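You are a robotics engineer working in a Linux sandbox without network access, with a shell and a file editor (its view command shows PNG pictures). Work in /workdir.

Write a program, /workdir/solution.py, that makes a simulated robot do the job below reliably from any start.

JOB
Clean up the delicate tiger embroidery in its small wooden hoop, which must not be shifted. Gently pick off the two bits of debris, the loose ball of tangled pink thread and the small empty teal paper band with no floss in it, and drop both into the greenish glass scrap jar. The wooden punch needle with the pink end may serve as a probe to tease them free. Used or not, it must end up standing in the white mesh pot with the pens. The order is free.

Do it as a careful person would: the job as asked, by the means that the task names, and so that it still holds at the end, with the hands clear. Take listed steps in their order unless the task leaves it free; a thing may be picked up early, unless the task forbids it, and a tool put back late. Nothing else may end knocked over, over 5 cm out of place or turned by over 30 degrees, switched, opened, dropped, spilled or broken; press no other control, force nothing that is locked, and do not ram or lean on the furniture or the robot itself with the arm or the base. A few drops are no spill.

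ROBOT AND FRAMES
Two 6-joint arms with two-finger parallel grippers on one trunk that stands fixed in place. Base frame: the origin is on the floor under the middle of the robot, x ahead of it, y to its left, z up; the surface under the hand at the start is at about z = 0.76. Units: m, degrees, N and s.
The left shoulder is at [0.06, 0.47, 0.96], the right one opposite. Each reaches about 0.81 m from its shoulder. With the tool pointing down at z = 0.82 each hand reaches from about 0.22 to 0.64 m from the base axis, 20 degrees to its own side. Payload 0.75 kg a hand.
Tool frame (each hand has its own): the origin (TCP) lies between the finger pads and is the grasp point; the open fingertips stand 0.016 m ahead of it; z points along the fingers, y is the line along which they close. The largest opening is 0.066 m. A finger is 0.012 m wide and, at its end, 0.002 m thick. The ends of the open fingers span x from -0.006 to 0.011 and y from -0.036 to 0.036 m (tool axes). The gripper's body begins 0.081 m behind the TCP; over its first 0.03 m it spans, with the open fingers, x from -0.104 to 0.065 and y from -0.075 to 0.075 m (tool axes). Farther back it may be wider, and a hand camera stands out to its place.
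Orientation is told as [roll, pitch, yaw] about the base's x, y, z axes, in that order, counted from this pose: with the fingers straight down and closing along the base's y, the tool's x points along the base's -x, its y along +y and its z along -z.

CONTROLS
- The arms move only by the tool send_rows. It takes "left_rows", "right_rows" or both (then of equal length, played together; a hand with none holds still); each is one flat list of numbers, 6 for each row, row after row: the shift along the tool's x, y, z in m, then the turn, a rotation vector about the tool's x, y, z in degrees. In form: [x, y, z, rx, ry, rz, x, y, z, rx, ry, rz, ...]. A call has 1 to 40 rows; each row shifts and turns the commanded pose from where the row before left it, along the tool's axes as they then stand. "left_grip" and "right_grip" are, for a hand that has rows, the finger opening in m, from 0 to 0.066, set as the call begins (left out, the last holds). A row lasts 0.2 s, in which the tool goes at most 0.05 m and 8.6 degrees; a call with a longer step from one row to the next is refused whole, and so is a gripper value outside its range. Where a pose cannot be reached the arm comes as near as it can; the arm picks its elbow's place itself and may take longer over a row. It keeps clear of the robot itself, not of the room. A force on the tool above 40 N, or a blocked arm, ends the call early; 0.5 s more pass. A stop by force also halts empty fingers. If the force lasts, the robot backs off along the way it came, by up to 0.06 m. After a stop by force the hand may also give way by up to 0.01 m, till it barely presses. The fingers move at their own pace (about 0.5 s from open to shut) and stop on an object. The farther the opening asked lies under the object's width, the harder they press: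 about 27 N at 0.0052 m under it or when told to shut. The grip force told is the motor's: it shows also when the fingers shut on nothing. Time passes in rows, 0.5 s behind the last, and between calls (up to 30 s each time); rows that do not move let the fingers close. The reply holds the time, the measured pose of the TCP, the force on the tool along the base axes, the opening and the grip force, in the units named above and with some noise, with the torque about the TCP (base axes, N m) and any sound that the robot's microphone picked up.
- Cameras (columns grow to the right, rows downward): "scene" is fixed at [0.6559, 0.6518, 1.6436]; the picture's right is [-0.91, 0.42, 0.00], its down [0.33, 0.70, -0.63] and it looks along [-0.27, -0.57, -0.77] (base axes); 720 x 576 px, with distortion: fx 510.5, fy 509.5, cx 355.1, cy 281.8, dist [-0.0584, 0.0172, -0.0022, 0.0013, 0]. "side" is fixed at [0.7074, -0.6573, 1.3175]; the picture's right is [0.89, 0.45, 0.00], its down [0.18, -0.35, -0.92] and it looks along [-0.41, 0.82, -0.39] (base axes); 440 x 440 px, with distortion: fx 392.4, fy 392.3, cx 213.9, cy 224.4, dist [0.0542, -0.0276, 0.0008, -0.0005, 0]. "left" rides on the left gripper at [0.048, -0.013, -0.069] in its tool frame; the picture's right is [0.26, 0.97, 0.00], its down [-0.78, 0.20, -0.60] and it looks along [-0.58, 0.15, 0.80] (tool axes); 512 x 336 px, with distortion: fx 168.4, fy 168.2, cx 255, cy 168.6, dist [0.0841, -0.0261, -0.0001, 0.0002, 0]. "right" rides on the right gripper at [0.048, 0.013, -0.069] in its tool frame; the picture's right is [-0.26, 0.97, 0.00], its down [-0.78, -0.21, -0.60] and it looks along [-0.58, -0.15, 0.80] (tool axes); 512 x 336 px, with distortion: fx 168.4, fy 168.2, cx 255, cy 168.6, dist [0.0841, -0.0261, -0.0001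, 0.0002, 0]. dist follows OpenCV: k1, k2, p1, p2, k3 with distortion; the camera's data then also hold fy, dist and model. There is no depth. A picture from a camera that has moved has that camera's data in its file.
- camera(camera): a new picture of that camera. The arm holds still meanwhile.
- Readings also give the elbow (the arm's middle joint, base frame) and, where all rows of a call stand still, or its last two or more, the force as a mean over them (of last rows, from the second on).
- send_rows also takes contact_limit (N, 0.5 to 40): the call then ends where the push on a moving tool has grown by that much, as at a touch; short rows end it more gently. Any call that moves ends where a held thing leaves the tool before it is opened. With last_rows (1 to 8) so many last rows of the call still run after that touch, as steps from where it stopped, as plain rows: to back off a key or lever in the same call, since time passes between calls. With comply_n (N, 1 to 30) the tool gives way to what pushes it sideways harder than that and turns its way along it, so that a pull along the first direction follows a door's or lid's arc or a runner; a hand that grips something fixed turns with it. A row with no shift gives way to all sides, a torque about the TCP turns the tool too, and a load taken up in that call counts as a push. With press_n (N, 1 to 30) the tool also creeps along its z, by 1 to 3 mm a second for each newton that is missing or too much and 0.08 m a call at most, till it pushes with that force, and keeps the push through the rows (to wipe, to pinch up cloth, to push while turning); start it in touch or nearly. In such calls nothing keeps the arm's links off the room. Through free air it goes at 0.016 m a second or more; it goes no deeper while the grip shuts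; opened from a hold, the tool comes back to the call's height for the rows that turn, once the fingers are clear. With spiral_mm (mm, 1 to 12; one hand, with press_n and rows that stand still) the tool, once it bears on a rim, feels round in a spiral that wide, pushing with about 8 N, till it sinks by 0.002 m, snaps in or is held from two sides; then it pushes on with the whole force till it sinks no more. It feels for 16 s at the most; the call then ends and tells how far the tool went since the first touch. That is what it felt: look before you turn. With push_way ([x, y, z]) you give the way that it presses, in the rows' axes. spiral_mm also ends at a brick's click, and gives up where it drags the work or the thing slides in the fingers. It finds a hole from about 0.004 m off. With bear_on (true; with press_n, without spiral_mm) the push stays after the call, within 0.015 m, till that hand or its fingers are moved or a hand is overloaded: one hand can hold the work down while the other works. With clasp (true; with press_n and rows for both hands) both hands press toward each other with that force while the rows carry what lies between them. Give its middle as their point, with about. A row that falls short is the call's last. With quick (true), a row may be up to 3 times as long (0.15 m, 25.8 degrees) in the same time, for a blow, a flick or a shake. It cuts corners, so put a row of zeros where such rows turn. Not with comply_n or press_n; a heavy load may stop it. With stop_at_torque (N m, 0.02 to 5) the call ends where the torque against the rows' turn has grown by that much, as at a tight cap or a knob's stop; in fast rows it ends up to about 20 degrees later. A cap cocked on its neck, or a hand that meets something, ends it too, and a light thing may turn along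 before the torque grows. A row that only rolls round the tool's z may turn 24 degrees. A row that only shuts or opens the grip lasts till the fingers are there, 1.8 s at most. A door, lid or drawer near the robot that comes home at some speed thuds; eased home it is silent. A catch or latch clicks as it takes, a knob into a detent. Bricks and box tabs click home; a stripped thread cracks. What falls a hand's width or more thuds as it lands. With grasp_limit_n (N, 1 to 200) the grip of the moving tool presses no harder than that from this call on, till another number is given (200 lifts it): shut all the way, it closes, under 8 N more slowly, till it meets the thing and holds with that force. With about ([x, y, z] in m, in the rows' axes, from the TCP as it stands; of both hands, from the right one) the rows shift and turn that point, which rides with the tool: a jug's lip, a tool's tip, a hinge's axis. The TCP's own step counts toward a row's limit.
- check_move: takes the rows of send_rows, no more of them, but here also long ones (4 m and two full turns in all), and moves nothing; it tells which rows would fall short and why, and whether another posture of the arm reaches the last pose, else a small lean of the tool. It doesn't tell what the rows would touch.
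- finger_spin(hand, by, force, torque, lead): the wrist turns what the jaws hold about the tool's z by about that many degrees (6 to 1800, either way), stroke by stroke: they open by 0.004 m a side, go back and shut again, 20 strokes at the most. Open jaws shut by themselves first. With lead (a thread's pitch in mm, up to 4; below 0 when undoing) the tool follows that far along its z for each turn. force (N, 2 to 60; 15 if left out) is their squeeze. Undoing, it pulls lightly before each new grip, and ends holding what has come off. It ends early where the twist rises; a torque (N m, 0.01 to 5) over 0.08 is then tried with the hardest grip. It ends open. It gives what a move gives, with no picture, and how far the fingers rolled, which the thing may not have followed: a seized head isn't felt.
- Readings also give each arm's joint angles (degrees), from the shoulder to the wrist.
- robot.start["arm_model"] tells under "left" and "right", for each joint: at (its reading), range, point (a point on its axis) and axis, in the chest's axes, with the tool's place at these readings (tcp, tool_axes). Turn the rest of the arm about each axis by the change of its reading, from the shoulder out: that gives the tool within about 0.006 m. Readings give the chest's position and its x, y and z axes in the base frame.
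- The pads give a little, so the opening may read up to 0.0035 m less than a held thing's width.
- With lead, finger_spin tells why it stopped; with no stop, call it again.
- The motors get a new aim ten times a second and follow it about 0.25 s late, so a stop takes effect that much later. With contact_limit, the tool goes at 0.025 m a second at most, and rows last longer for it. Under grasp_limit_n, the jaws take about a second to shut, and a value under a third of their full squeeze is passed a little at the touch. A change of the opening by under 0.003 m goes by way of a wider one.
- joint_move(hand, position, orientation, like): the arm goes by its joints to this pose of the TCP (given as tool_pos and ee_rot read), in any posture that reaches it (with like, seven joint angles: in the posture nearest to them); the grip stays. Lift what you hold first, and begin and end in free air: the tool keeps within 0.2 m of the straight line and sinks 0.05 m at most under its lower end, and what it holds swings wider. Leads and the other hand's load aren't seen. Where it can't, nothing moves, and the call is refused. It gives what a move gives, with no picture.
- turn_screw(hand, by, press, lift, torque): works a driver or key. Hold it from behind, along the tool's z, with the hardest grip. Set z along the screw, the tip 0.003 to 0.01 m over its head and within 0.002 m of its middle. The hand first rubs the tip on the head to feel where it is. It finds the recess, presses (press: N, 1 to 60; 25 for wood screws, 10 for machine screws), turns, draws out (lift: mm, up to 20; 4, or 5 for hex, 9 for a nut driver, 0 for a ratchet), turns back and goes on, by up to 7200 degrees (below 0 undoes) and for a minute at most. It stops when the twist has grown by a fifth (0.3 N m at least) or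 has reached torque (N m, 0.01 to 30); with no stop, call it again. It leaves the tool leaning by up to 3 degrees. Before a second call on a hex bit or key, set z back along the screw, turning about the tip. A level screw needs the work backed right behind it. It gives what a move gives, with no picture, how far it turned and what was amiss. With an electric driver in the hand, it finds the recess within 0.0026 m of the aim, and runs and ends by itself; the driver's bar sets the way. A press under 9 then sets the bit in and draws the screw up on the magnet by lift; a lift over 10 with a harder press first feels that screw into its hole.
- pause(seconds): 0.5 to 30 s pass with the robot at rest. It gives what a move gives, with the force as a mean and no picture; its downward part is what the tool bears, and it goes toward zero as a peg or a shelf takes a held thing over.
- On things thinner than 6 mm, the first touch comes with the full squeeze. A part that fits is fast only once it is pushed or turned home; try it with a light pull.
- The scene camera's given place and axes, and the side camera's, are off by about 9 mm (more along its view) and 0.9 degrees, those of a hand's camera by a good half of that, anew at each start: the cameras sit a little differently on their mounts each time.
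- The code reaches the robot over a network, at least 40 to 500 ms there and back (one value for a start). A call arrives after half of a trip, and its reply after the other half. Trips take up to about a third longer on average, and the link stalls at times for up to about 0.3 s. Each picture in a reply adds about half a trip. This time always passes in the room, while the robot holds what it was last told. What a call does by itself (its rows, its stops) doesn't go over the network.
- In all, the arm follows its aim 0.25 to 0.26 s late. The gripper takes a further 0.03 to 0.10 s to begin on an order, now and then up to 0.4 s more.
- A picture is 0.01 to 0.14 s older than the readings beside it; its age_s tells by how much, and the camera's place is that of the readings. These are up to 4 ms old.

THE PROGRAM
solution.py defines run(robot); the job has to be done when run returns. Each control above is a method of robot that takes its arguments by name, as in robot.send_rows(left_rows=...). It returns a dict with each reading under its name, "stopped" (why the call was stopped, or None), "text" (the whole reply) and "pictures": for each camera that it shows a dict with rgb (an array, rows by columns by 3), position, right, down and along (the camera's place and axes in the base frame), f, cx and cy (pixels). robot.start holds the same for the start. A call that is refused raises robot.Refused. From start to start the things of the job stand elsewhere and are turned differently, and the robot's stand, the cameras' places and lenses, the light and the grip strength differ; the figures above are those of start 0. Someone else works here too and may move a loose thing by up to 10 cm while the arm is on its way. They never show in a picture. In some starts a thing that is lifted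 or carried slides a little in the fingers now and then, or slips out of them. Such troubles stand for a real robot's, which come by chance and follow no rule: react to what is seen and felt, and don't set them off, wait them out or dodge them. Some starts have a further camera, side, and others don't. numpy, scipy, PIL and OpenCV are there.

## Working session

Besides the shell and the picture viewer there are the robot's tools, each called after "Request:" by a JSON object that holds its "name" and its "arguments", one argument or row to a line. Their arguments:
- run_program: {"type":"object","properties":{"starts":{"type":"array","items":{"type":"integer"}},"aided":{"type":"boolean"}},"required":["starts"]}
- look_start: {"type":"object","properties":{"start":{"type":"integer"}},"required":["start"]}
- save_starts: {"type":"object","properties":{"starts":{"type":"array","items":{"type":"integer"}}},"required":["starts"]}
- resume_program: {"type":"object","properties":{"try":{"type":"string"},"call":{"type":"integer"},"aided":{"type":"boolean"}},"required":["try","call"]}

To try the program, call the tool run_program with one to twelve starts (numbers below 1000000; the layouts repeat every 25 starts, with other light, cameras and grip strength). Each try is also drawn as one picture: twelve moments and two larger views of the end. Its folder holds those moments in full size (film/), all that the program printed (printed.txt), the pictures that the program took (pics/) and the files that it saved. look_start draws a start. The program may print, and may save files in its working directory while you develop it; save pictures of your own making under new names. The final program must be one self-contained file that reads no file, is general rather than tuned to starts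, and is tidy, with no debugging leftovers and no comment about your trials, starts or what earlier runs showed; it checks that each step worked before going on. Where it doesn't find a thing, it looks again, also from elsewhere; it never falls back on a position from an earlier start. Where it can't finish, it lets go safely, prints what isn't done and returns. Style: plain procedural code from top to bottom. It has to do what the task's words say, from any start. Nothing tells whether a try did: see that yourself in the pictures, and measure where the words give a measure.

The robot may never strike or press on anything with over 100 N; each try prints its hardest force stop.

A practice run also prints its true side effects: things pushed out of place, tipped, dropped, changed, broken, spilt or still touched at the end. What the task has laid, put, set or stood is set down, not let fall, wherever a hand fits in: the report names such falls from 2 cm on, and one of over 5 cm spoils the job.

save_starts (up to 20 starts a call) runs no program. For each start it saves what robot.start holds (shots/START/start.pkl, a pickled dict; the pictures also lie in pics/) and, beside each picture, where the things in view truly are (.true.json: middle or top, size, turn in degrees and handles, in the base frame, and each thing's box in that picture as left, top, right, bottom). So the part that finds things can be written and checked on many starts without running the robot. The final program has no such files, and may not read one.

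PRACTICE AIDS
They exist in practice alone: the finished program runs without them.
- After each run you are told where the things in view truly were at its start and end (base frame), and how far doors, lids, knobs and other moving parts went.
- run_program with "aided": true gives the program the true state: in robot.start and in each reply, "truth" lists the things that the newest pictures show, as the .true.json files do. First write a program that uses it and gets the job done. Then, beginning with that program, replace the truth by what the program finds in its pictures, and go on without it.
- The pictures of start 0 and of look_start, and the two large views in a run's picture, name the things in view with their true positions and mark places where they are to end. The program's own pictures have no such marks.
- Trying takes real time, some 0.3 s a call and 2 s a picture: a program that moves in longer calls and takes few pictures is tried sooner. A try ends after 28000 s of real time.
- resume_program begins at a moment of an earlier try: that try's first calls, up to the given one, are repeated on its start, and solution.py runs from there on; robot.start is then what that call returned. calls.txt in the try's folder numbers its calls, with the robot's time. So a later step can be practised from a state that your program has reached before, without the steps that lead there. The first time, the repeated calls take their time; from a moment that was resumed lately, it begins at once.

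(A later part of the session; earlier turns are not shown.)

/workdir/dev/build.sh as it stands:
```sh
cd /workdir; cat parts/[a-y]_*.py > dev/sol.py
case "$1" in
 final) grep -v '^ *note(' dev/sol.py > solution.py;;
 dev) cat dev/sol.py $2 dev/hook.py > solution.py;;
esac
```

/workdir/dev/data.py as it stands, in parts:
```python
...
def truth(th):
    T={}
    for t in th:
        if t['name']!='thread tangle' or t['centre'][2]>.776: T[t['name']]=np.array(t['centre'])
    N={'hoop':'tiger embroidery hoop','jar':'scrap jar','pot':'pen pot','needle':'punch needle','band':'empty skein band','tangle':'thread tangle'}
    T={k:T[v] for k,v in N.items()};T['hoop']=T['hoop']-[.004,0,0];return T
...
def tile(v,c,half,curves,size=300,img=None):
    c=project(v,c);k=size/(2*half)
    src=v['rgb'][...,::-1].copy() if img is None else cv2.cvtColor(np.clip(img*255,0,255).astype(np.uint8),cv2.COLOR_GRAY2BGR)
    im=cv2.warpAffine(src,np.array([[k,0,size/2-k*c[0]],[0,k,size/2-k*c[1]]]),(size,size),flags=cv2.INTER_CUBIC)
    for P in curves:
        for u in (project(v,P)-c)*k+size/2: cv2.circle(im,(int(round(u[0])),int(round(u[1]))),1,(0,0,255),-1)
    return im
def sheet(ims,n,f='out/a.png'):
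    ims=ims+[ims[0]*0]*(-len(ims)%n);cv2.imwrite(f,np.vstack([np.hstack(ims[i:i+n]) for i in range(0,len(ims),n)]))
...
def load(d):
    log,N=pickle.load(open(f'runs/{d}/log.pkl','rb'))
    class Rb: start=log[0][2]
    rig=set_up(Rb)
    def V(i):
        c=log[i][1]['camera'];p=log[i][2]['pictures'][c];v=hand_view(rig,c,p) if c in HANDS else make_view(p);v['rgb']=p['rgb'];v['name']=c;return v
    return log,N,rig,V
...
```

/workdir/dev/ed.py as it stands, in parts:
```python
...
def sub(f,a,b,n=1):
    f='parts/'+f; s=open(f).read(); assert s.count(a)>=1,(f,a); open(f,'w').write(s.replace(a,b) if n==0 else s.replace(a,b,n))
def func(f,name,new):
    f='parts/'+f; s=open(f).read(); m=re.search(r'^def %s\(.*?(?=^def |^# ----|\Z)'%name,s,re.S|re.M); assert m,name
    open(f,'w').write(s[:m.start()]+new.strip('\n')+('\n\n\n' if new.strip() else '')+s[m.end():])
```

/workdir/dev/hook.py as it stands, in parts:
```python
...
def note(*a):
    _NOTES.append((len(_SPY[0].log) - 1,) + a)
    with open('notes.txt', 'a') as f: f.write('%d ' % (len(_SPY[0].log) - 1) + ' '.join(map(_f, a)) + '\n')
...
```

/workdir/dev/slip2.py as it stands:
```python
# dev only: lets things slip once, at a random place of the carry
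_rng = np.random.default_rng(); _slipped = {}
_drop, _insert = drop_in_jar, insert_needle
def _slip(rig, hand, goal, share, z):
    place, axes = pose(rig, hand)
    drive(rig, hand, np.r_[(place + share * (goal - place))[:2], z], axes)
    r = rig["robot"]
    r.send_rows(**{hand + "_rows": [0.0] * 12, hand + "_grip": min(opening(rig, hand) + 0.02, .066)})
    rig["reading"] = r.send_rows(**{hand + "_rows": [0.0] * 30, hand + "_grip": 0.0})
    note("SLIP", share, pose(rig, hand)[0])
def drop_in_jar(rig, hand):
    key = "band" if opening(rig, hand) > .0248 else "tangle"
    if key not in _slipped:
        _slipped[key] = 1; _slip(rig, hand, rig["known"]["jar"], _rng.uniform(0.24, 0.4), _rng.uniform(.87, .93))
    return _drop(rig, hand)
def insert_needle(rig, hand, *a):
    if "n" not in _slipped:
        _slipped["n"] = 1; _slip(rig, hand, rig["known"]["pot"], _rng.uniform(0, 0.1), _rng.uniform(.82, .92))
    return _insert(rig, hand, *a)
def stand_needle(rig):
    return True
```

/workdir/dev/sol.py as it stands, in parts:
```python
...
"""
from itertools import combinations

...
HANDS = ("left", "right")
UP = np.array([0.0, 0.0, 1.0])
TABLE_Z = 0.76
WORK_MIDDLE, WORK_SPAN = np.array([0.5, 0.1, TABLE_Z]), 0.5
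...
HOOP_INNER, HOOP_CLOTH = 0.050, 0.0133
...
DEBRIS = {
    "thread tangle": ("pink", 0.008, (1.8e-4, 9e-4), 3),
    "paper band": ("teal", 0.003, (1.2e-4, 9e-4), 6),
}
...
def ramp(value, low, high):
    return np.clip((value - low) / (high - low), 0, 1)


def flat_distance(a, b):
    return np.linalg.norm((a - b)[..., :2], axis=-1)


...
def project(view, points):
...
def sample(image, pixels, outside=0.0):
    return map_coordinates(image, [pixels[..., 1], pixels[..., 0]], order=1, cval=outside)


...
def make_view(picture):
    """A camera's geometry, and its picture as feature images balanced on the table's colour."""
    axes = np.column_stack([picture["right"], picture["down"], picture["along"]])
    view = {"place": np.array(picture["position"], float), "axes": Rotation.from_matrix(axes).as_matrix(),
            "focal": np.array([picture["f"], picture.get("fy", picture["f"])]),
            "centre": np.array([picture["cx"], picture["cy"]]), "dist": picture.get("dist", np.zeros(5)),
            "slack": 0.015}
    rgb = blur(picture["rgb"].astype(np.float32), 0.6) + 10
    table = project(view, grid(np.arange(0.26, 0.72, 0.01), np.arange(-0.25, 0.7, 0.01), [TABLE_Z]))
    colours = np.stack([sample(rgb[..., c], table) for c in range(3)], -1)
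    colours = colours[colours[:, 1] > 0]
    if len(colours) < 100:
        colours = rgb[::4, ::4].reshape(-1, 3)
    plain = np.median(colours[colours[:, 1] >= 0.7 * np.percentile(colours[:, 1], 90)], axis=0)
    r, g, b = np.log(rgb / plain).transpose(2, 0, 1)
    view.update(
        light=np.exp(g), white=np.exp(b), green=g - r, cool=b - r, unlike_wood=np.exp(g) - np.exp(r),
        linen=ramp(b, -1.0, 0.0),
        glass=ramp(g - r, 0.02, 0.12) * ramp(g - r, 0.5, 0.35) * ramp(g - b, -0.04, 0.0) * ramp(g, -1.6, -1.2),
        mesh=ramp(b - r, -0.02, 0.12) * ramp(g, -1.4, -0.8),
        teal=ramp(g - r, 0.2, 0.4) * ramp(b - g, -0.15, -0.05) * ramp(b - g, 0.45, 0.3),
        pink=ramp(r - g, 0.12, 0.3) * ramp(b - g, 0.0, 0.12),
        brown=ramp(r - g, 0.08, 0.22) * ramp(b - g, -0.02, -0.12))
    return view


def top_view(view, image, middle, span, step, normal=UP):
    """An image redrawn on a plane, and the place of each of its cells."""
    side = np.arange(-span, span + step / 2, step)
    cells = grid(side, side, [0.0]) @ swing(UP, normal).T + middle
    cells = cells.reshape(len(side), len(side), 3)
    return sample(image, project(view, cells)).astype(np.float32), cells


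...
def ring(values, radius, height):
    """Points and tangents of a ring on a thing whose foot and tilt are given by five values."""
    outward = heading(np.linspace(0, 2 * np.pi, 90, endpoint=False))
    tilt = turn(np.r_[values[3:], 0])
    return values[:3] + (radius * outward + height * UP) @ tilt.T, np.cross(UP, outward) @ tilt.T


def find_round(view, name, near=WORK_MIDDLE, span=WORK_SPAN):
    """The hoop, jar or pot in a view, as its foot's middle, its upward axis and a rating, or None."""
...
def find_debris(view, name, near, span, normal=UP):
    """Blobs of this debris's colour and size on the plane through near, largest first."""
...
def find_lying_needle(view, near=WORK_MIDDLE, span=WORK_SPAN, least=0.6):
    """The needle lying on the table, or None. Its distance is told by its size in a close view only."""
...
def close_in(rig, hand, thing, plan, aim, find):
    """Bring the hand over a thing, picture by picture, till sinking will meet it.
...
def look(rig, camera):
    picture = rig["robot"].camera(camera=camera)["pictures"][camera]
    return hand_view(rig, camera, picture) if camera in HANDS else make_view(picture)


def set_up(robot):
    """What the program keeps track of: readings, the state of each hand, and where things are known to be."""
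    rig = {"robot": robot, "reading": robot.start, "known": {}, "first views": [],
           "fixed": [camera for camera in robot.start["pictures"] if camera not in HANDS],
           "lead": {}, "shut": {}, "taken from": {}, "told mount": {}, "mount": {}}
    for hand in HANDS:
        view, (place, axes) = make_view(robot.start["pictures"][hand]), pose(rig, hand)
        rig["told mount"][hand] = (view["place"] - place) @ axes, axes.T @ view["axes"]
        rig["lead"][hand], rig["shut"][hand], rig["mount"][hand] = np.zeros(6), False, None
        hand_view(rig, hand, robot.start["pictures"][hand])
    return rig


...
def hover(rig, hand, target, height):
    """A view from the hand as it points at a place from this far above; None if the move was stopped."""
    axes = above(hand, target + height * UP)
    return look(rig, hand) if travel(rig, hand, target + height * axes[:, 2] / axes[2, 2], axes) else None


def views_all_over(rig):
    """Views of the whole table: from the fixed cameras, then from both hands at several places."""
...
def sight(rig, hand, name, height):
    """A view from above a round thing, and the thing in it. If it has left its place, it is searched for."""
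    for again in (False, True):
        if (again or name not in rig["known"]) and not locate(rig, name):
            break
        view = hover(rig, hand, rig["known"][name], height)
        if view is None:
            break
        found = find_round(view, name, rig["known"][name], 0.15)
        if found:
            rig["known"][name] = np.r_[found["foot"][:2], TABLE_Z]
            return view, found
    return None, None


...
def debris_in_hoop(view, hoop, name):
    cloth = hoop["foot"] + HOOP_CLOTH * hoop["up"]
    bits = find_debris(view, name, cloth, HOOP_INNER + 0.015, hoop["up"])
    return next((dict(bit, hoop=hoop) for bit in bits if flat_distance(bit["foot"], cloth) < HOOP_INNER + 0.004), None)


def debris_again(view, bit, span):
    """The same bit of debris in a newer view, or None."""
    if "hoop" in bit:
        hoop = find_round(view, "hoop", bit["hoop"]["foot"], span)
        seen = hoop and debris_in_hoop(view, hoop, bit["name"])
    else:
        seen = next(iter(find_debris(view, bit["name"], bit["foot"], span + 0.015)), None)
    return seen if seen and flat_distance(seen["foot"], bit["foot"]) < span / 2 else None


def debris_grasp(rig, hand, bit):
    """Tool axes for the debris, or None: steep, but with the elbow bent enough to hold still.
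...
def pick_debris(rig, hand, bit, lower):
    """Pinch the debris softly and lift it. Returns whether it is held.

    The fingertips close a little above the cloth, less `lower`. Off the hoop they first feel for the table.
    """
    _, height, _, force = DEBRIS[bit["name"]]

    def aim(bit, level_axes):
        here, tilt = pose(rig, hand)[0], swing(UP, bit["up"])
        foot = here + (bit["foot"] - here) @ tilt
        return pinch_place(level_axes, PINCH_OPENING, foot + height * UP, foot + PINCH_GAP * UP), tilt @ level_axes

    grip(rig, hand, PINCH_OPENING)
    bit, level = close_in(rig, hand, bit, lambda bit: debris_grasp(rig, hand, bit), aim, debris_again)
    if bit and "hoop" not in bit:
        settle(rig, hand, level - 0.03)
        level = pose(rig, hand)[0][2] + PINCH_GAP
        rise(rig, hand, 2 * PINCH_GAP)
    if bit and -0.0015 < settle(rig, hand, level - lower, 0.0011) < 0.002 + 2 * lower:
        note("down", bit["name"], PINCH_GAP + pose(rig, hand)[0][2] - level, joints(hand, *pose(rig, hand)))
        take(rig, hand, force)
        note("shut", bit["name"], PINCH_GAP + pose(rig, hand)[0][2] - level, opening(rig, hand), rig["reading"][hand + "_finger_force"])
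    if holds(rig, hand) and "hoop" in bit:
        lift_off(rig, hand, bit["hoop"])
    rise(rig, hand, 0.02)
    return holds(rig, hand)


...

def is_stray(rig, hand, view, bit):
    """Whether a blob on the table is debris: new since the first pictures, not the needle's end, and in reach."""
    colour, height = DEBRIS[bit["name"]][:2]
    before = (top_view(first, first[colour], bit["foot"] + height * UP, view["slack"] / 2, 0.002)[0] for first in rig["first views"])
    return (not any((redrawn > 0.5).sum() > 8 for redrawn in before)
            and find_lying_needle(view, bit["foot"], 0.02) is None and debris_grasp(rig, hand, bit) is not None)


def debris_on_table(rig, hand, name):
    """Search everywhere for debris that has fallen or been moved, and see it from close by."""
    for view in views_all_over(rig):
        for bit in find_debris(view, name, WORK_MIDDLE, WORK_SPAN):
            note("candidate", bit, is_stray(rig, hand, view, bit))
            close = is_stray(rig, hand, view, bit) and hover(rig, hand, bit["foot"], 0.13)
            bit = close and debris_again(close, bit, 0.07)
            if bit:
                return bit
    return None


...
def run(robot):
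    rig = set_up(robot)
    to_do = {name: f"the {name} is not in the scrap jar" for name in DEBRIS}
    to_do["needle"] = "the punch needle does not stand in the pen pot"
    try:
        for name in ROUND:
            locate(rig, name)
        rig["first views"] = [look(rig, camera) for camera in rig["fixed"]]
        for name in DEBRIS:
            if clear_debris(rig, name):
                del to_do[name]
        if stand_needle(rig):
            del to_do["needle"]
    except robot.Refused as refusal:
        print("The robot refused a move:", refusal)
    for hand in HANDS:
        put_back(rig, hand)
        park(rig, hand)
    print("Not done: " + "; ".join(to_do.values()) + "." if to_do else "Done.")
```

```bash
cd /workdir; cat > dev/t40.py <<'E'
from data import *
ims=[]
for d,idx,p,col in (('046_start57',(56,67,70,76),(.59,.326,.77),'pink'),('046_start56',(62,73,74,77),(.577,.303,.77),'pink'),('046_start92',(63,74,78,87),(.563,.277,.77),'pink')):
    log,N,rig,V=load(d)
    cams=[i for i,l in enumerate(log) if l[0]=='camera']
    for i in idx:
        i=min(cams,key=lambda c:abs(c-i)); v=V(i); p=np.array(p)
        half=.07*v['focal'][0]/np.linalg.norm(p-v['place'])
        ims+=[tile(v,p,half,[],200),tile(v,p,half,[],200,v[col])]
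        print(d,i,v['name'],[(b['foot'].round(3),round(b['area']*1e6)) for b in find_debris(v,'thread tangle',p*[1,1,0]+[0,0,.76],.07)])
sheet(ims,8)
E
python3 dev/t40.py
```

```text
046_start57 56 left [(array([0.585, 0.326, 0.76 ]), 264)]
046_start57 67 scene [(array([0.593, 0.313, 0.76 ]), 255)]
046_start57 70 left [(array([0.585, 0.327, 0.76 ]), 239)]
046_start57 76 left []
046_start56 62 left []
046_start56 73 scene [(array([0.574, 0.303, 0.76 ]), 194)]
046_start56 74 side [(array([0.568, 0.285, 0.76 ]), 185)]
046_start56 76 left []
046_start92 63 left []
046_start92 74 scene [(array([0.573, 0.289, 0.76 ]), 223)]
046_start92 77 left []
046_start92 86 left [(array([0.599, 0.278, 0.76 ]), 277)]
```

View /workdir/out/a.png

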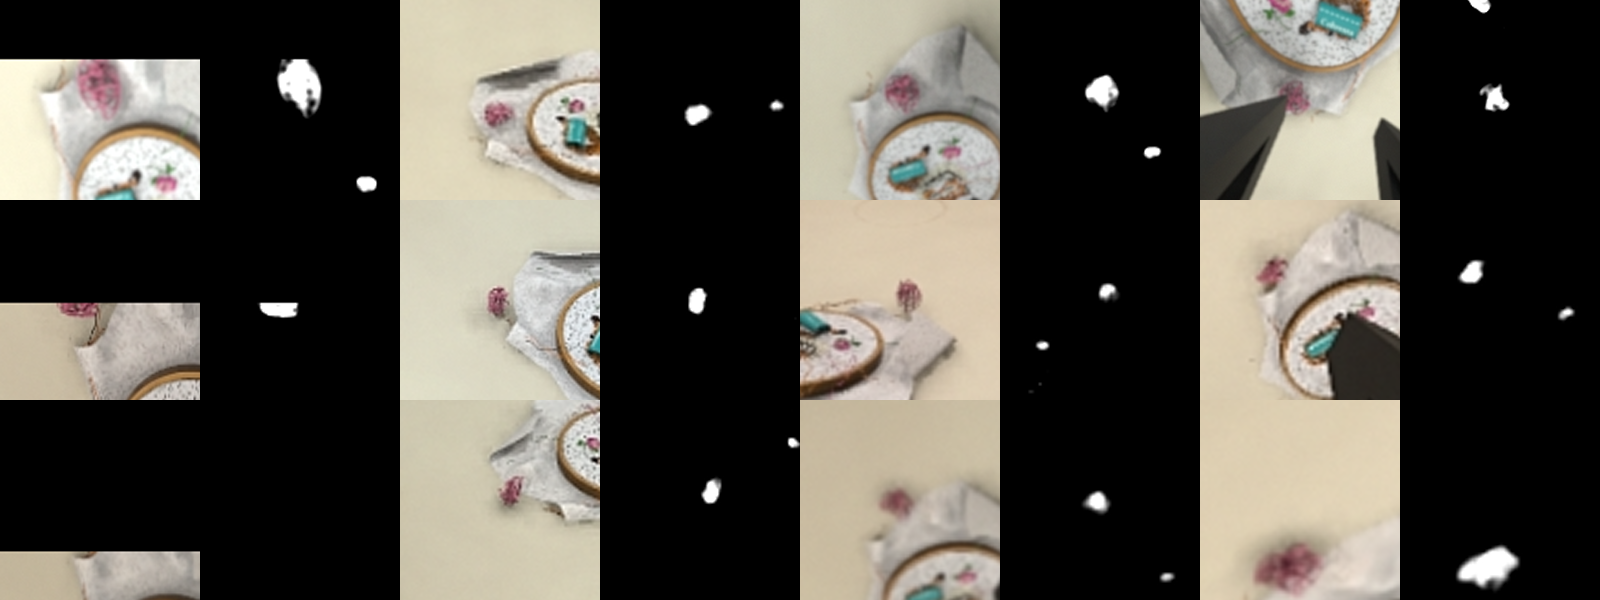

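```bash
cd /workdir; grep "candidate {name:paper" runs/046_start58/notes.txt | cut -c1-140 | grep "foot:\[0.6" | head; cat > dev/t41.py <<'E'
from data import *
import sol
sol.DEBRIS={k:(v[0],v[1],(2e-5,9e-4),v[3]) for k,v in sol.DEBRIS.items()}
import os
for d in sorted(glob.glob('runs/04[2456]*/log.pkl')):
    d=d.split('/')[1]
    log,N,rig,V=load(d)
    out=[]
    T=truth(log[0][2]['truth']) if 0 else None
    hp=[np.array(t['centre']) for t in log[0][2]['truth'] if t['name']=='tiger embroidery hoop'][0]
    for i,l in enumerate(log):
        if l[0]=='camera' and l[1]['camera']=='left':
            v=V(i)
            if not(.18<np.linalg.norm(v['place']-hp)<.28 and flat_distance(v['place'],hp)<.2): continue
            if log[i-1][2].get('left_finger_force',0)>1: continue
            h=find_round(v,'hoop',hp,.1)
            if not h: continue
            cloth=h['foot']+HOOP_CLOTH*h['up']
            out.append('%d:'%i+'/'.join(','.join('%d'%(b['area']*1e6) for b in find_debris(v,n,cloth,.065,h['up']) if flat_distance(b['foot'],cloth)<.054) for n in DEBRIS))
            if len(out)>4: break
    print(d,' '.join(out))
E
python3 dev/t41.py
```

```text
193 candidate {name:paper band foot:[0.623 0.297 0.76] way:[0 1 0] up:[0 0 1] area:0.00017} False
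196 candidate {name:paper band foot:[0.619 0.297 0.76] way:[0 1 0] up:[0 0 1] area:0.000184} False
202 candidate {name:paper band foot:[0.632 0.299 0.76] way:[0 1 0] up:[0 0 1] area:0.00025} False
042_start35 10:359,76/324 71:79/329
042_start37 10:365,75/287 68:75/294
042_start38 10:361,72/294 68:71/301
042_start39 11:366,75/292 72:75/310
042_start42 10:369,73/332 74:75/334
042_start46 10:374,73/292 66:77/312
044_start50 9:345,80/312 81:78/320 87:80/326
044_start52 9:338,72/276 68:73/301
044_start54 9:339,75/328 66:76/316
044_start67 9:385,79/321 71:75/317
044_start71 9:364,78/317 75:80/315
045_start51 23:365,76/291 137:72/296
045_start53 10:384,81/323 83:80/314 97:77/305 141:80/317
045_start55 14:342,78/288 78:69/287 82:69/196 121:73/282 192:67/
045_start92 11:385,75/330 72:65/305 78:72/336
046_start56 10:367,82/325 62:82/319 95:79/326 142:81/ 156:74/
046_start57 10:363,73/305 56:73/302 70:64/290 81:73/304 95:64/296
046_start58 11:339,73/291 60:73/296 75:68/277 128:71/293 178:73/
046_start92 11:373,73/331 63:73/319 96:74/329 144:72/ 158:65/
```

```bash
cd /workdir; cat > dev/t40.py <<'E'
from data import *
ims=[]
for d,idx,p,col in (('046_start58',(178,189,190,193,196,202,6,7),(.626,.293,.766),'teal'),):
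    log,N,rig,V=load(d)
    cams=[i for i,l in enumerate(log) if l[0]=='camera']
    for i in idx:
        i=min(cams,key=lambda c:abs(c-i)); v=V(i); p=np.array(p)
        half=.07*v['focal'][0]/np.linalg.norm(p-v['place'])
        ims+=[tile(v,p,half,[],200),tile(v,p,half,[],200,v[col])]
        B=find_debris(v,'paper band',p*[1,1,0]+[0,0,.76],.07)
        rig['known']={'hoop':np.array([.66,.351,.76])}
        print(d,i,v['name'],[(b['foot'].round(3),round(b['area']*1e6),debris_grasp(rig,'left',b) is not None) for b in B])
sheet(ims,8)
E
python3 dev/t40.py
```

```text
046_start58 178 left [(array([0.621, 0.295, 0.76 ]), 269, True)]
046_start58 189 scene []
046_start58 190 side []
046_start58 192 left [(array([0.623, 0.298, 0.76 ]), 211, False)]
046_start58 195 left [(array([0.619, 0.297, 0.76 ]), 232, False)]
046_start58 201 left [(array([0.631, 0.299, 0.76 ]), 318, False)]
046_start58 6 scene []
046_start58 7 scene []
```

View /workdir/out/a.png

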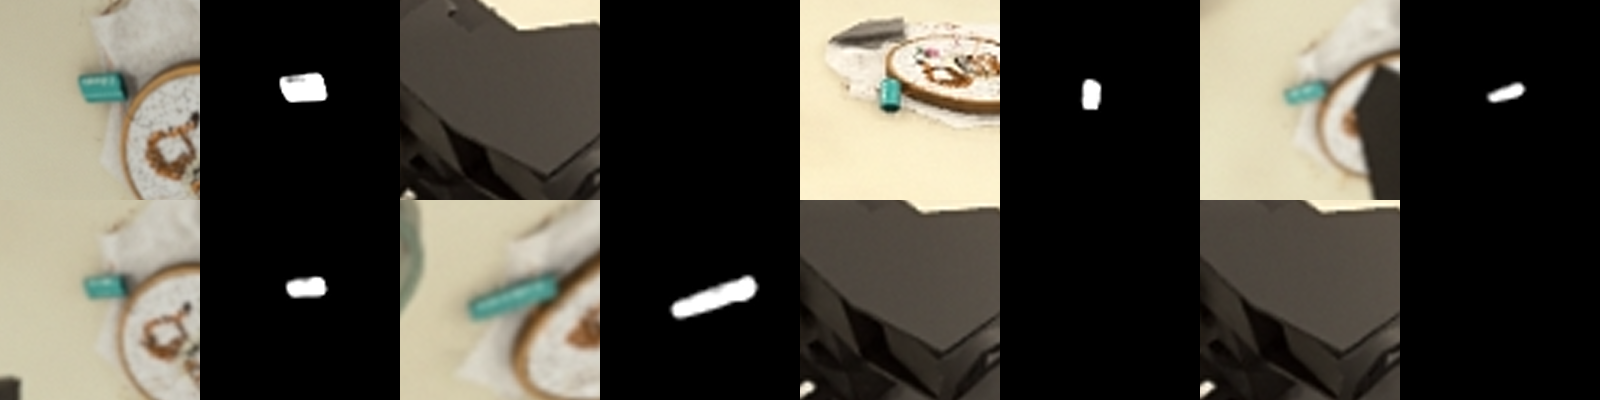

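```bash
cd /workdir; python3 - <<'E'
import sys; sys.path.insert(0,'dev')
from ed import *
sub('a_head.py','(1.8e-4, 9e-4), 3)','(1.15e-4, 9e-4), 3)')
sub('a_head.py','(1.2e-4, 9e-4), 6)','(1.0e-4, 9e-4), 6)')
sub('a_head.py','from itertools import combinations','from itertools import chain, combinations')
func('e_debris.py','debris_again','''
def debris_again(rig, view, bit, span):
    """The same bit of debris in a newer view, or None."""
    hoop = "hoop" in rig["known"] and remember(rig, "hoop", find_round(view, "hoop", rig["known"]["hoop"], span))
    if "hoop" in bit:
        seen = hoop and debris_in_hoop(view, hoop, bit["name"])
    else:
        seen = min(find_debris(view, bit["name"], bit["foot"], span + 0.015), default=None,
                   key=lambda blob: flat_distance(blob["foot"], bit["foot"]))
    return seen if seen and flat_distance(seen["foot"], bit["foot"]) < span / 2 else None
''')
sub('e_debris.py','''    bit, level = close_in(rig, hand, bit, lambda bit: debris_grasp(rig, hand, bit), aim, debris_again)
''','''    bit, level = close_in(rig, hand, bit, lambda bit: debris_grasp(rig, hand, bit), aim,
                          lambda view, bit, span: debris_again(rig, view, bit, span))
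''')
func('e_debris.py','is_stray','''
def look_alikes(rig):
    """For each bit of debris, the places outside the hoop at which the fixed cameras see its colour."""
    places = {name: np.empty((0, 3)) for name in DEBRIS}
    for view in [look(rig, camera) for camera in rig["fixed"]]:
        hoop = find_round(view, "hoop")
        for name, (colour, height, _, _) in DEBRIS.items():
            redrawn, cells = top_view(view, view[colour], WORK_MIDDLE + height * UP, WORK_SPAN, 0.002)
            outside = hoop is None or flat_distance(cells, hoop["foot"]) > HOOP_INNER + 0.004
            places[name] = np.r_[places[name], cells[(redrawn > 0.5) & outside]]
    return places


def is_stray(rig, hand, view, bit):
    """Whether a blob on the table is debris: not there from the start, not the needle's end, and in reach."""
    old = flat_distance(rig["look-alikes"][bit["name"]], bit["foot"]) < 0.004 + view["slack"] / 3
    return (old.sum() < 10 and find_lying_needle(view, bit["foot"], 0.02) is None
            and debris_grasp(rig, hand, bit) is not None)
''')
func('e_debris.py','debris_on_table','''
def debris_on_table(rig, hand, name, hoop_view):
    """Search around the hoop and then everywhere for debris that has fallen or been moved; see it from close by."""
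    for view in filter(None, chain([hoop_view], views_all_over(rig))):
        for bit in find_debris(view, name, WORK_MIDDLE, WORK_SPAN):
            note("candidate", bit, is_stray(rig, hand, view, bit))
            close = is_stray(rig, hand, view, bit) and hover(rig, hand, bit["foot"], 0.13)
            bit = close and debris_again(rig, close, bit, 0.07)
            if bit:
                return bit
    return None
''')
sub('e_debris.py','debris_on_table(rig, hand, name)\n            if not','debris_on_table(rig, hand, name, view)\n            if not')
sub('g_run.py','rig["first views"] = [look(rig, camera) for camera in rig["fixed"]]','rig["look-alikes"] = look_alikes(rig)')
sub('d_arm.py','"first views": [],','"look-alikes": {},')
func('d_arm.py','locate','''
def remember(rig, name, found):
    """Keep the place of a round thing if it was found, and pass it on."""
    if found:
        rig["known"][name] = np.r_[found["foot"][:2], TABLE_Z]
    return found


def locate(rig, name):
    """Search everywhere for a round thing. Returns it as it was first seen, or None."""
    return remember(rig, name, next(filter(None, (find_round(view, name) for view in views_all_over(rig))), None))
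''')
sub('d_arm.py','''        found = find_round(view, name, rig["known"][name], 0.15)
        if found:
            rig["known"][name] = np.r_[found["foot"][:2], TABLE_Z]
            return view, found
''','''        found = remember(rig, name, find_round(view, name, rig["known"][name], 0.15))
        if found:
            return view, found
''')
E
sh dev/build.sh; cat > dev/t42.py <<'E'
from data import *
import sol
for d,name,p in (('046_start57','thread tangle',(.59,.326)),('046_start56','thread tangle',(.577,.303)),('046_start92','thread tangle',(.563,.277)),('046_start58','paper band',(.626,.293)),('046_start56','paper band',(.526,.257))):
    log,N,rig,V=load(d)
    cams=[i for i,l in enumerate(log) if l[0]=='camera']
    fx={}
    for i in cams[:8]:
        if log[i][1]['camera'] not in HANDS: fx[log[i][1]['camera']]=V(i)
    sol.look=lambda rig,c:fx[c]
    t=time.time();rig['look-alikes']=look_alikes(rig);print(d,name,time.time()-t,{k:len(v) for k,v in rig['look-alikes'].items()})
    slips=[n[0] for n in N if n[1]=='SLIP'];s0=slips[0 if name=='thread tangle' else 1]
    for i in [c for c in cams if s0<c][:13]:
        v=V(i)
        if i==[c for c in cams if s0<c][0] or 1:
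            h=find_round(v,'hoop',np.array([.66,.33,0]),.1)
            if h and ('hoop' not in rig['known'] or v['name']=='left'): remember(rig,'hoop',h)
        B=find_debris(v,name,WORK_MIDDLE,WORK_SPAN)
        print('  ',i,v['name'],len(B),[(b['foot'][:2].round(3),round(b['area']*1e6),is_stray(rig,'left',v,b)) for b in B if is_stray(rig,'left',v,b) or np.linalg.norm(b['foot'][:2]-p)<.035])
E
python3 dev/t42.py
```

```text
046_start57 thread tangle 0.7663242816925049 {'thread tangle': 3351, 'paper band': 1385}
   56 left 2 [(array([0.586, 0.327]), 228, True)]
   62 left 2 []
   64 left 4 [(array([0.581, 0.331]), 202, True)]
   67 scene 7 [(array([0.593, 0.313]), 222, True)]
   70 left 2 [(array([0.586, 0.328]), 206, True)]
   76 left 2 [(array([0.589, 0.328]), 140, True)]
   81 left 3 [(array([0.584, 0.326]), 226, True)]
   87 left 2 []
   89 left 4 [(array([0.579, 0.33 ]), 130, True)]
   92 scene 7 [(array([0.593, 0.313]), 220, True)]
   95 left 2 [(array([0.585, 0.327]), 208, True)]
   101 left 3 [(array([0.589, 0.33 ]), 146, True)]
   106 left 3 [(array([0.585, 0.327]), 236, True)]
046_start56 thread tangle 0.7799088954925537 {'thread tangle': 2350, 'paper band': 1743}
   62 left 1 []
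   68 left 3 [(array([0.525, 0.302]), 118, True)]
   70 left 3 [(array([0.531, 0.3  ]), 120, True)]
   73 scene 4 [(array([0.575, 0.302]), 156, True)]
   74 side 3 [(array([0.568, 0.284]), 144, True)]
   76 left 4 [(array([0.554, 0.288]), 120, True)]
   79 left 1 []
   82 left 2 []
   85 left 4 [(array([0.533, 0.295]), 140, True)]
   88 right 3 []
   91 right 1 []
   95 left 1 []
   101 left 0 []
046_start92 thread tangle 0.6468133926391602 {'thread tangle': 931, 'paper band': 1718}
   63 left 1 []
   69 left 3 [(array([0.586, 0.262]), 152, True)]
   71 left 3 [(array([0.588, 0.27 ]), 234, True)]
   74 scene 4 [(array([0.573, 0.288]), 178, True)]
   75 side 1 [(array([0.564, 0.255]), 152, True)]
   77 left 3 []
   80 left 4 [(array([0.548, 0.285]), 118, True)]
   83 left 1 []
   86 left 4 [(array([0.599, 0.279]), 234, True)]
   89 right 2 []
   92 right 2 []
   96 left 2 []
   102 left 0 []
046_start58 paper band 0.6099817752838135 {'thread tangle': 2512, 'paper band': 1279}
   178 left 6 [(array([0.621, 0.295]), 218, True)]
   184 left 4 [(array([0.626, 0.297]), 230, True)]
   186 left 4 [(array([0.626, 0.299]), 264, False)]
   189 scene 8 []
   190 side 2 []
   192 left 2 [(array([0.623, 0.297]), 170, True)]
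   195 left 7 [(array([0.619, 0.297]), 184, True)]
   198 left 5 [(array([0.612, 0.296]), 110, True)]
   201 left 6 [(array([0.632, 0.299]), 250, True)]
   204 right 2 []
   207 right 1 []
046_start56 paper band 0.5983567237854004 {'thread tangle': 2350, 'paper band': 1743}
   142 left 6 [(array([0.739, 0.495]), 184, True)]
   148 left 5 [(array([0.665, 0.412]), 280, True), (array([0.477, 0.265]), 192, True), (array([0.704, 0.348]), 116, True)]
   150 left 4 [(array([0.484, 0.261]), 200, True), (array([0.714, 0.343]), 176, True)]
   153 scene 9 [(array([0.527, 0.258]), 274, True)]
   156 left 3 [(array([0.518, 0.253]), 254, True)]
   162 left 4 [(array([0.738, 0.343]), 432, True), (array([0.519, 0.259]), 262, True)]
   164 left 2 [(array([0.522, 0.262]), 264, True), (array([0.741, 0.339]), 142, True)]
   166 left 2 [(array([0.522, 0.262]), 278, True), (array([0.74, 0.34]), 208, True)]
   175 left 1 [(array([0.524, 0.263]), 262, True)]
   193 left 7 [(array([0.67 , 0.428]), 306, True), (array([0.663, 0.407]), 222, True), (array([0.706, 0.345]), 136, True), (array([0.662, 0.452]), 110, True)]
   195 left 2 []
   197 left 1 []
   204 left 4 [(array([0.669, 0.339]), 370, True), (array([0.665, 0.412]), 282, True), (array([0.289, 0.153]), 256, True)]
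```

```bash
cd /workdir; cat > dev/t40.py <<'E'
from data import *
log,N,rig,V=load('046_start56')
ims=[]
for i in (142,162):
    v=V(i); im=v['rgb'][...,::-1].copy(); im=cv2.resize(im,None,fx=2,fy=2,interpolation=cv2.INTER_CUBIC)
    for name,c in (('paper band',(255,0,0)),('thread tangle',(0,0,255))):
        for b in find_debris(v,name,WORK_MIDDLE,WORK_SPAN):
            u=project(v,b['foot']+.005*UP)*2; cv2.circle(im,(int(u[0]),int(u[1])),22,c,1)
    ims.append(im)
sheet(ims,1)
E
python3 dev/t40.py
```

```text
(no output)
```

View /workdir/out/a.png

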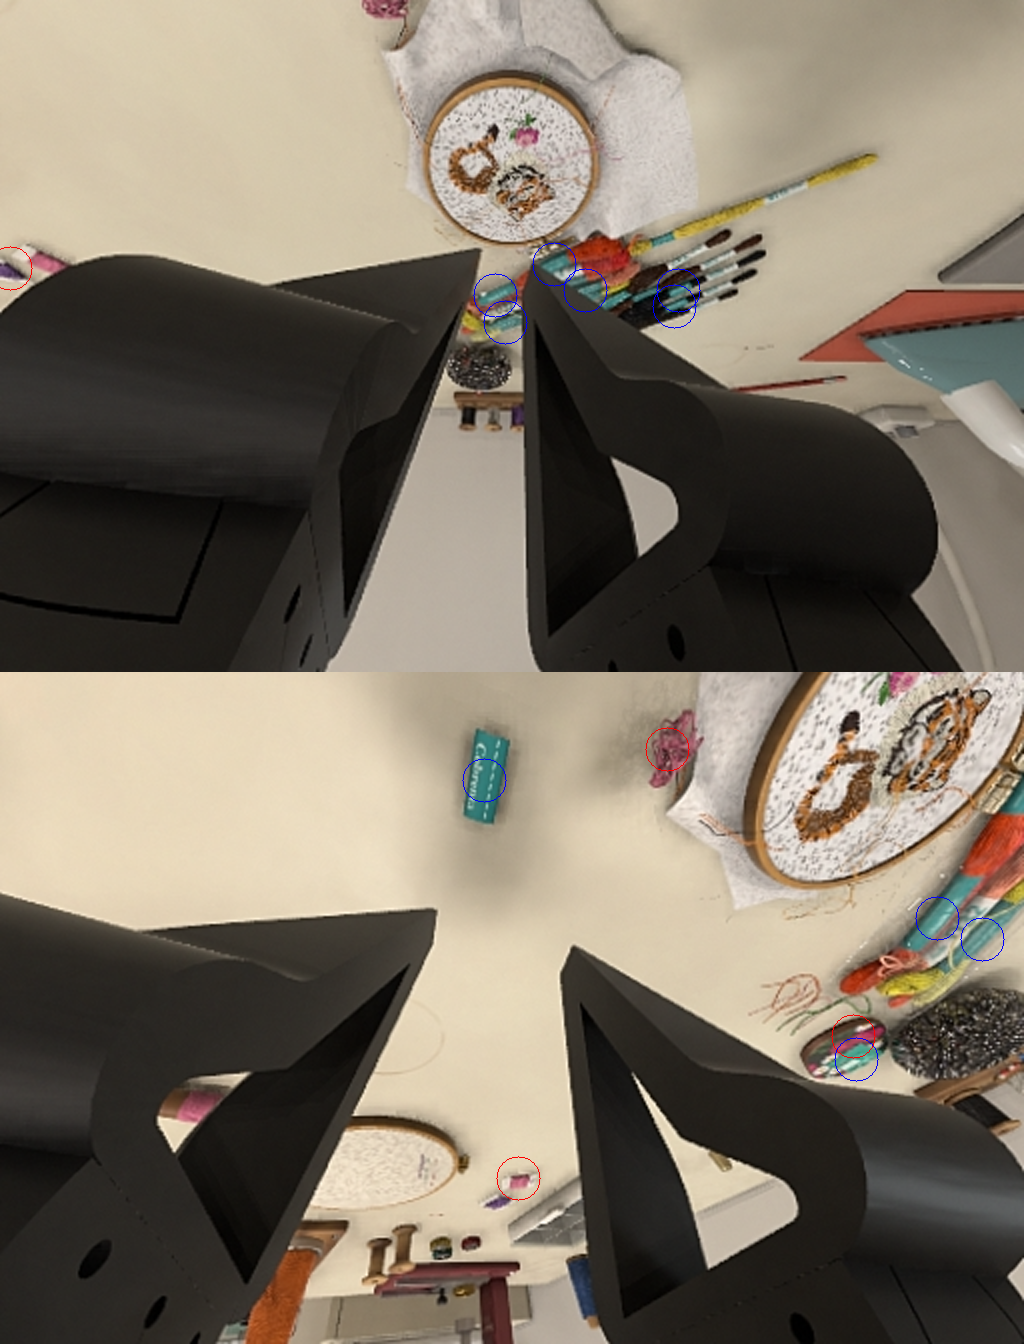

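```bash
cd /workdir; python3 - <<'E'
import sys; sys.path.insert(0,'dev')
from ed import *
sub('b_pic.py','''        linen=ramp(b, -1.0, 0.0),
''','''        linen=ramp(b, -1.0, 0.0), bare=ramp(g, -1.2, -0.9) * ramp(abs(r - g), 0.25, 0.15) * ramp(b - g, -0.35, -0.2),
''')
func('e_debris.py','is_stray','''
def is_stray(rig, hand, view, bit):
    """Whether a blob on the table is debris: new, lying by itself, not the needle's end, and in reach."""
    old = flat_distance(rig["look-alikes"][bit["name"]], bit["foot"]) < 0.004 + view["slack"] / 3
    around = sample(view["bare"], project(view, ring(np.r_[bit["foot"], 0, 0], 0.023, 0.003)[0]))
    return (old.sum() < 10 and around.mean() > 0.65 and find_lying_needle(view, bit["foot"], 0.02) is None
            and debris_grasp(rig, hand, bit) is not None)
''')
E
sh dev/build.sh; cat > dev/t42.py <<'E'
from data import *
import sol
good=[];bad=[]
for d,name,p in (('046_start57','thread tangle',(.59,.326)),('046_start56','thread tangle',(.577,.303)),('046_start92','thread tangle',(.563,.277)),('046_start58','paper band',(.626,.293)),('046_start56','paper band',(.526,.257)),('046_start92','paper band',(.565,.255)),('046_start57','paper band',(.583,.305))):
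    log,N,rig,V=load(d)
    cams=[i for i,l in enumerate(log) if l[0]=='camera']
    slips=[n[0] for n in N if n[1]=='SLIP'];s0=slips[0 if name=='thread tangle' else 1]
    g=[];b_=[]
    for i in [c for c in cams if s0<c][:11]:
        v=V(i)
        for b in find_debris(v,name,WORK_MIDDLE,WORK_SPAN):
            a=sample(v["bare"], project(v, ring(np.r_[b["foot"], 0, 0], 0.023, 0.003)[0])).mean()
            if np.linalg.norm(b['foot'][:2]-p)<.06: g.append(round(a,2))
            elif a>.5 and debris_grasp(rig,'left',b) is not None and find_lying_needle(v,b['foot'],.02) is None: b_.append((i,v['name'],b['foot'][:2].round(3),round(a,2)))
    print(d,name,np.array(g),b_)
E
python3 dev/t42.py
```

```text
046_start57 thread tangle [0.51 0.83 1.   0.91 0.89 0.53 0.83 1.   0.92] []
046_start56 thread tangle [1.   1.   1.   0.97 1.   1.  ] []
046_start92 thread tangle [0.76 1.   1.   0.98 1.   1.  ] [(69, 'left', array([ 0.45 , -0.012]), np.float32(0.86)), (71, 'left', array([ 0.455, -0.012]), np.float32(0.57))]
046_start58 paper band [0.98 0.78 0.92 1.   1.   0.64 0.91 0.95] [(178, 'left', array([0.735, 0.387]), np.float32(0.56)), (186, 'left', array([0.741, 0.394]), np.float32(0.53)), (190, 'side', array([0.727, 0.406]), np.float32(0.52)), (195, 'left', array([0.733, 0.39 ]), np.float32(0.54))]
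046_start56 paper band [1.   1.   1.   1.   1.   1.   0.96 0.86] [(142, 'left', array([0.772, 0.341]), np.float32(0.72)), (142, 'left', array([0.725, 0.39 ]), np.float32(0.51)), (142, 'left', array([0.739, 0.495]), np.float32(0.51)), (148, 'left', array([0.67 , 0.338]), np.float32(0.61)), (148, 'left', array([0.704, 0.348]), np.float32(0.77)), (150, 'left', array([0.681, 0.332]), np.float32(0.63)), (150, 'left', array([0.714, 0.343]), np.float32(0.84)), (153, 'scene', array([0.735, 0.391]), np.float32(0.66)), (156, 'left', array([0.711, 0.479]), np.float32(0.51)), (162, 'left', array([0.738, 0.343]), np.float32(0.62)), (193, 'left', array([0.672, 0.336]), np.float32(0.64)), (193, 'left', array([0.72 , 0.441]), np.float32(0.53)), (193, 'left', array([0.706, 0.345]), np.float32(0.8)), (195, 'left', array([0.668, 0.343]), np.float32(0.57))]
046_start92 paper band [0.89 1.   0.93 0.95 0.94 0.96 1.  ] [(144, 'left', array([0.733, 0.335]), np.float32(0.61)), (155, 'scene', array([0.749, 0.37 ]), np.float32(0.55)), (189, 'left', array([0.732, 0.335]), np.float32(0.57))]
046_start57 paper band [0.75 0.88 0.89 0.89 0.89 0.85 0.83] [(334, 'left', array([0.73 , 0.389]), np.float32(0.58)), (334, 'left', array([0.783, 0.507]), np.float32(0.52)), (345, 'scene', array([0.739, 0.383]), np.float32(0.63)), (382, 'left', array([0.755, 0.507]), np.float32(0.7))]
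```

```bash
cd /workdir; sed -i 's/around.mean() > 0.65/around.mean() > 0.85/' parts/e_debris.py; sh dev/build.sh dev dev/slip2.py
```

```text
(no output)
```

Request:
{"name": "run_program", "arguments": {
  "starts": [92,56,57,58],
  "aided": true
}}

```text
start 92: the program ran to its end; ended at 509 s after 359 calls; force stops 0; side effects: none; picture: runs/047_start92/film.png
truly, at the start (base frame, m): thread tangle middle [0.654, 0.32, 0.781], turned 67.0 degrees; scrap jar middle [0.381, 0.154, 0.803], turned -118.0 degrees; empty skein band middle [0.646, 0.279, 0.775], turned -90.0 degrees; punch needle middle [0.414, -0.03, 0.769], turned -90.0 degrees; pen pot middle [0.35, -0.15, 0.809], turned -90.0 degrees; tiger embroidery hoop middle [0.664, 0.301, 0.767], turned -90.0 degrees; pen middle [0.343, -0.14, 0.823], turned 71.0 degrees; pen middle [0.35, -0.157, 0.823], turned -109.0 degrees; thread tangle middle [0.373, 0.139, 0.772], turned -118.0 degrees; thread tangle middle [0.398, 0.155, 0.772], turned -118.0 degrees; practice hoop middle [0.59, -0.098, 0.765], turned -70.0 degrees; floss cone middle [0.565, -0.27, 0.824], turned -90.0 degrees
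truly, at the end (base frame, m): thread tangle middle [0.38, 0.168, 0.775], turned 81.0 degrees; scrap jar middle [0.381, 0.154, 0.803], turned -118.0 degrees; empty skein band middle [0.383, 0.153, 0.785], turned -148.0 degrees; punch needle middle [0.414, -0.03, 0.769], turned -90.0 degrees; pen pot middle [0.35, -0.15, 0.809], turned -90.0 degrees; tiger embroidery hoop middle [0.664, 0.301, 0.767], turned -90.0 degrees; winder crank middle [0.534, -0.48, 0.823], turned to 0.0 degrees (shut 0.0, open 360.0); winder chuck middle [0.565, -0.38, 0.806], turned to 0.0 degrees (shut 0.0, open 360.0); pen middle [0.35, -0.157, 0.823], turned -109.0 degrees; floss cone middle [0.565, -0.27, 0.824], turned -90.0 degrees; pen middle [0.343, -0.14, 0.823], turned 71.0 degrees; thread tangle middle [0.399, 0.154, 0.772], turned -117.0 degrees; thread tangle middle [0.373, 0.139, 0.772], turned -118.0 degrees; parked thread middle [0.643, 0.345, 0.773]; parked thread middle [0.64, 0.337, 0.773]; parked thread middle [0.647, 0.349, 0.773]
truly, parts that move: winder crank turns from 0 (shut) to 360 (open) degrees: 0 at the start, 0 to 0 on the way, 0 at the end; winder chuck turns from 0 (shut) to 360 (open) degrees: 0 at the start, 0 to 0 on the way, 0 at the end; hoop thumb screw turns from -360 (shut) to 360 (open) degrees: -0 at the start, -0 to -0 on the way, -0 at the end
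Done.

start 56: the program ran to its end; ended at 368 s after 255 calls; force stops 0; side effects: none; picture: runs/047_start56/film.png
truly, at the start (base frame, m): thread tangle middle [0.654, 0.37, 0.781], turned 67.0 degrees; scrap jar middle [0.306, 0.171, 0.803], turned 68.0 degrees; empty skein band middle [0.646, 0.329, 0.775], turned -90.0 degrees; punch needle middle [0.414, 0.02, 0.769], turned -90.0 degrees; pen pot middle [0.35, -0.1, 0.809], turned -90.0 degrees; tiger embroidery hoop middle [0.664, 0.351, 0.767], turned -90.0 degrees; pen middle [0.343, -0.09, 0.823], turned 71.0 degrees; pen middle [0.35, -0.107, 0.823], turned -109.0 degrees; thread tangle middle [0.289, 0.169, 0.772], turned 68.0 degrees; thread tangle middle [0.312, 0.187, 0.772], turned 68.0 degrees; practice hoop middle [0.59, -0.048, 0.765], turned -70.0 degrees; floss cone middle [0.565, -0.22, 0.824], turned -90.0 degrees
truly, at the end (base frame, m): thread tangle middle [0.323, 0.158, 0.776], turned 98.0 degrees; scrap jar middle [0.306, 0.171, 0.803], turned 68.0 degrees; empty skein band middle [0.306, 0.158, 0.769], turned -77.0 degrees; punch needle middle [0.414, 0.02, 0.769], turned -90.0 degrees; pen pot middle [0.35, -0.1, 0.809], turned -90.0 degrees; tiger embroidery hoop middle [0.663, 0.352, 0.767], turned -90.0 degrees; winder crank middle [0.534, -0.43, 0.823], turned to 0.0 degrees (shut 0.0, open 360.0); winder chuck middle [0.565, -0.33, 0.806], turned to 0.0 degrees (shut 0.0, open 360.0); thread tangle middle [0.312, 0.187, 0.772], turned 68.0 degrees; thread tangle middle [0.287, 0.169, 0.772], turned 69.0 degrees; floss cone middle [0.565, -0.22, 0.824], turned -90.0 degrees; pen middle [0.35, -0.107, 0.823], turned -109.0 degrees; parked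 thread middle [0.644, 0.4, 0.775]; linen cloth middle [0.636, 0.385, 0.764]; pen middle [0.343, -0.09, 0.823], turned 71.0 degrees
truly, parts that move: winder crank turns from 0 (shut) to 360 (open) degrees: 0 at the start, 0 to 0 on the way, 0 at the end; winder chuck turns from 0 (shut) to 360 (open) degrees: 0 at the start, 0 to 0 on the way, 0 at the end; hoop thumb screw turns from -360 (shut) to 360 (open) degrees: -0 at the start, -0 to -0 on the way, -0 at the end
Done.

start 57: the program ran to its end; ended at 431 s after 247 calls; force stops 0; side effects: none; picture: runs/047_start57/film.png
truly, at the start (base frame, m): thread tangle middle [0.654, 0.37, 0.781], turned 67.0 degrees; scrap jar middle [0.423, 0.27, 0.803], turned -100.0 degrees; empty skein band middle [0.646, 0.329, 0.775], turned -90.0 degrees; punch needle middle [0.414, 0.02, 0.769], turned -90.0 degrees; pen pot middle [0.35, -0.1, 0.809], turned -90.0 degrees; tiger embroidery hoop middle [0.664, 0.351, 0.767], turned -90.0 degrees; pen middle [0.343, -0.09, 0.823], turned 71.0 degrees; pen middle [0.35, -0.107, 0.823], turned -109.0 degrees; thread tangle middle [0.439, 0.276, 0.772], turned -100.0 degrees; thread tangle middle [0.42, 0.253, 0.772], turned -100.0 degrees; linen cloth middle [0.636, 0.384, 0.764]; practice hoop middle [0.59, -0.048, 0.765], turned -70.0 degrees; floss cone middle [0.565, -0.22, 0.824], turned -90.0 degrees
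truly, at the end (base frame, m): thread tangle middle [0.417, 0.288, 0.776], turned 30.0 degrees; scrap jar middle [0.423, 0.27, 0.803], turned -100.0 degrees; empty skein band middle [0.423, 0.272, 0.783], turned -151.0 degrees; punch needle middle [0.414, 0.02, 0.769], turned -90.0 degrees; pen pot middle [0.35, -0.1, 0.809], turned -90.0 degrees; tiger embroidery hoop middle [0.664, 0.352, 0.767], turned -90.0 degrees; winder crank middle [0.534, -0.43, 0.823], turned to 0.0 degrees (shut 0.0, open 360.0); thread tangle middle [0.44, 0.276, 0.772], turned -99.0 degrees; thread tangle middle [0.42, 0.252, 0.772], turned -100.0 degrees; winder chuck middle [0.565, -0.33, 0.806], turned to 0.0 degrees (shut 0.0, open 360.0); floss cone middle [0.565, -0.22, 0.824], turned -90.0 degrees; pen middle [0.35, -0.107, 0.823], turned -109.0 degrees; linen cloth middle [0.637, 0.384, 0.764]; pen middle [0.343, -0.09, 0.823], turned 71.0 degrees
truly, parts that move: winder crank turns from 0 (shut) to 360 (open) degrees: 0 at the start, 0 to 0 on the way, 0 at the end; winder chuck turns from 0 (shut) to 360 (open) degrees: 0 at the start, 0 to 0 on the way, 0 at the end; hoop thumb screw turns from -360 (shut) to 360 (open) degrees: -0 at the start, -0 to 15.9 on the way, 15.9 at the end
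Done.

start 58: the program ran to its end; ended at 293 s after 194 calls; force stops 0; side effects: none; picture: runs/047_start58/film.png
truly, at the start (base frame, m): thread tangle middle [0.654, 0.37, 0.781], turned 67.0 degrees; scrap jar middle [0.518, 0.201, 0.803], turned 165.0 degrees; empty skein band middle [0.646, 0.329, 0.775], turned -90.0 degrees; punch needle middle [0.414, 0.02, 0.769], turned -90.0 degrees; pen pot middle [0.35, -0.1, 0.809], turned -90.0 degrees; tiger embroidery hoop middle [0.664, 0.351, 0.767], turned -90.0 degrees; pen middle [0.343, -0.09, 0.823], turned 71.0 degrees; pen middle [0.35, -0.107, 0.823], turned -109.0 degrees; thread tangle middle [0.502, 0.205, 0.772], turned 165.0 degrees; thread tangle middle [0.522, 0.184, 0.772], turned 165.0 degrees; practice hoop middle [0.59, -0.048, 0.765], turned -70.0 degrees; floss cone middle [0.565, -0.22, 0.824], turned -90.0 degrees
truly, at the end (base frame, m): thread tangle middle [0.532, 0.216, 0.776], turned -92.0 degrees; scrap jar middle [0.518, 0.201, 0.803], turned 165.0 degrees; empty skein band middle [0.624, 0.292, 0.766], turned -93.0 degrees; punch needle middle [0.414, 0.02, 0.769], turned -90.0 degrees; pen pot middle [0.35, -0.1, 0.809], turned -90.0 degrees; tiger embroidery hoop middle [0.664, 0.351, 0.767], turned -90.0 degrees; winder crank middle [0.534, -0.43, 0.823], turned to 0.0 degrees (shut 0.0, open 360.0); winder chuck middle [0.565, -0.33, 0.806], turned to 0.0 degrees (shut 0.0, open 360.0); floss cone middle [0.565, -0.22, 0.824], turned -90.0 degrees; thread tangle middle [0.501, 0.206, 0.772], turned 164.0 degrees; pen middle [0.35, -0.107, 0.823], turned -109.0 degrees; linen cloth middle [0.636, 0.384, 0.764]; pen middle [0.343, -0.09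, 0.823], turned 71.0 degrees; thread tangle middle [0.523, 0.182, 0.774], turned 164.0 degrees
truly, parts that move: winder crank turns from 0 (shut) to 360 (open) degrees: 0 at the start, 0 to 0 on the way, 0 at the end; winder chuck turns from 0 (shut) to 360 (open) degrees: 0 at the start, 0 to 0 on the way, 0 at the end; hoop thumb screw turns from -360 (shut) to 360 (open) degrees: -0 at the start, -0 to -0 on the way, -0 at the end; practice hoop screw turns from -360 (shut) to 0 (open) degrees: 0 at the start, 0 to 0 on the way, 0 at the end; press ram slides from -1 (shut) to 31 (open) mm: 0 at the start, 0 to 0 on the way, 0 at the end
Not done: the paper band is not in the scrap jar.
```

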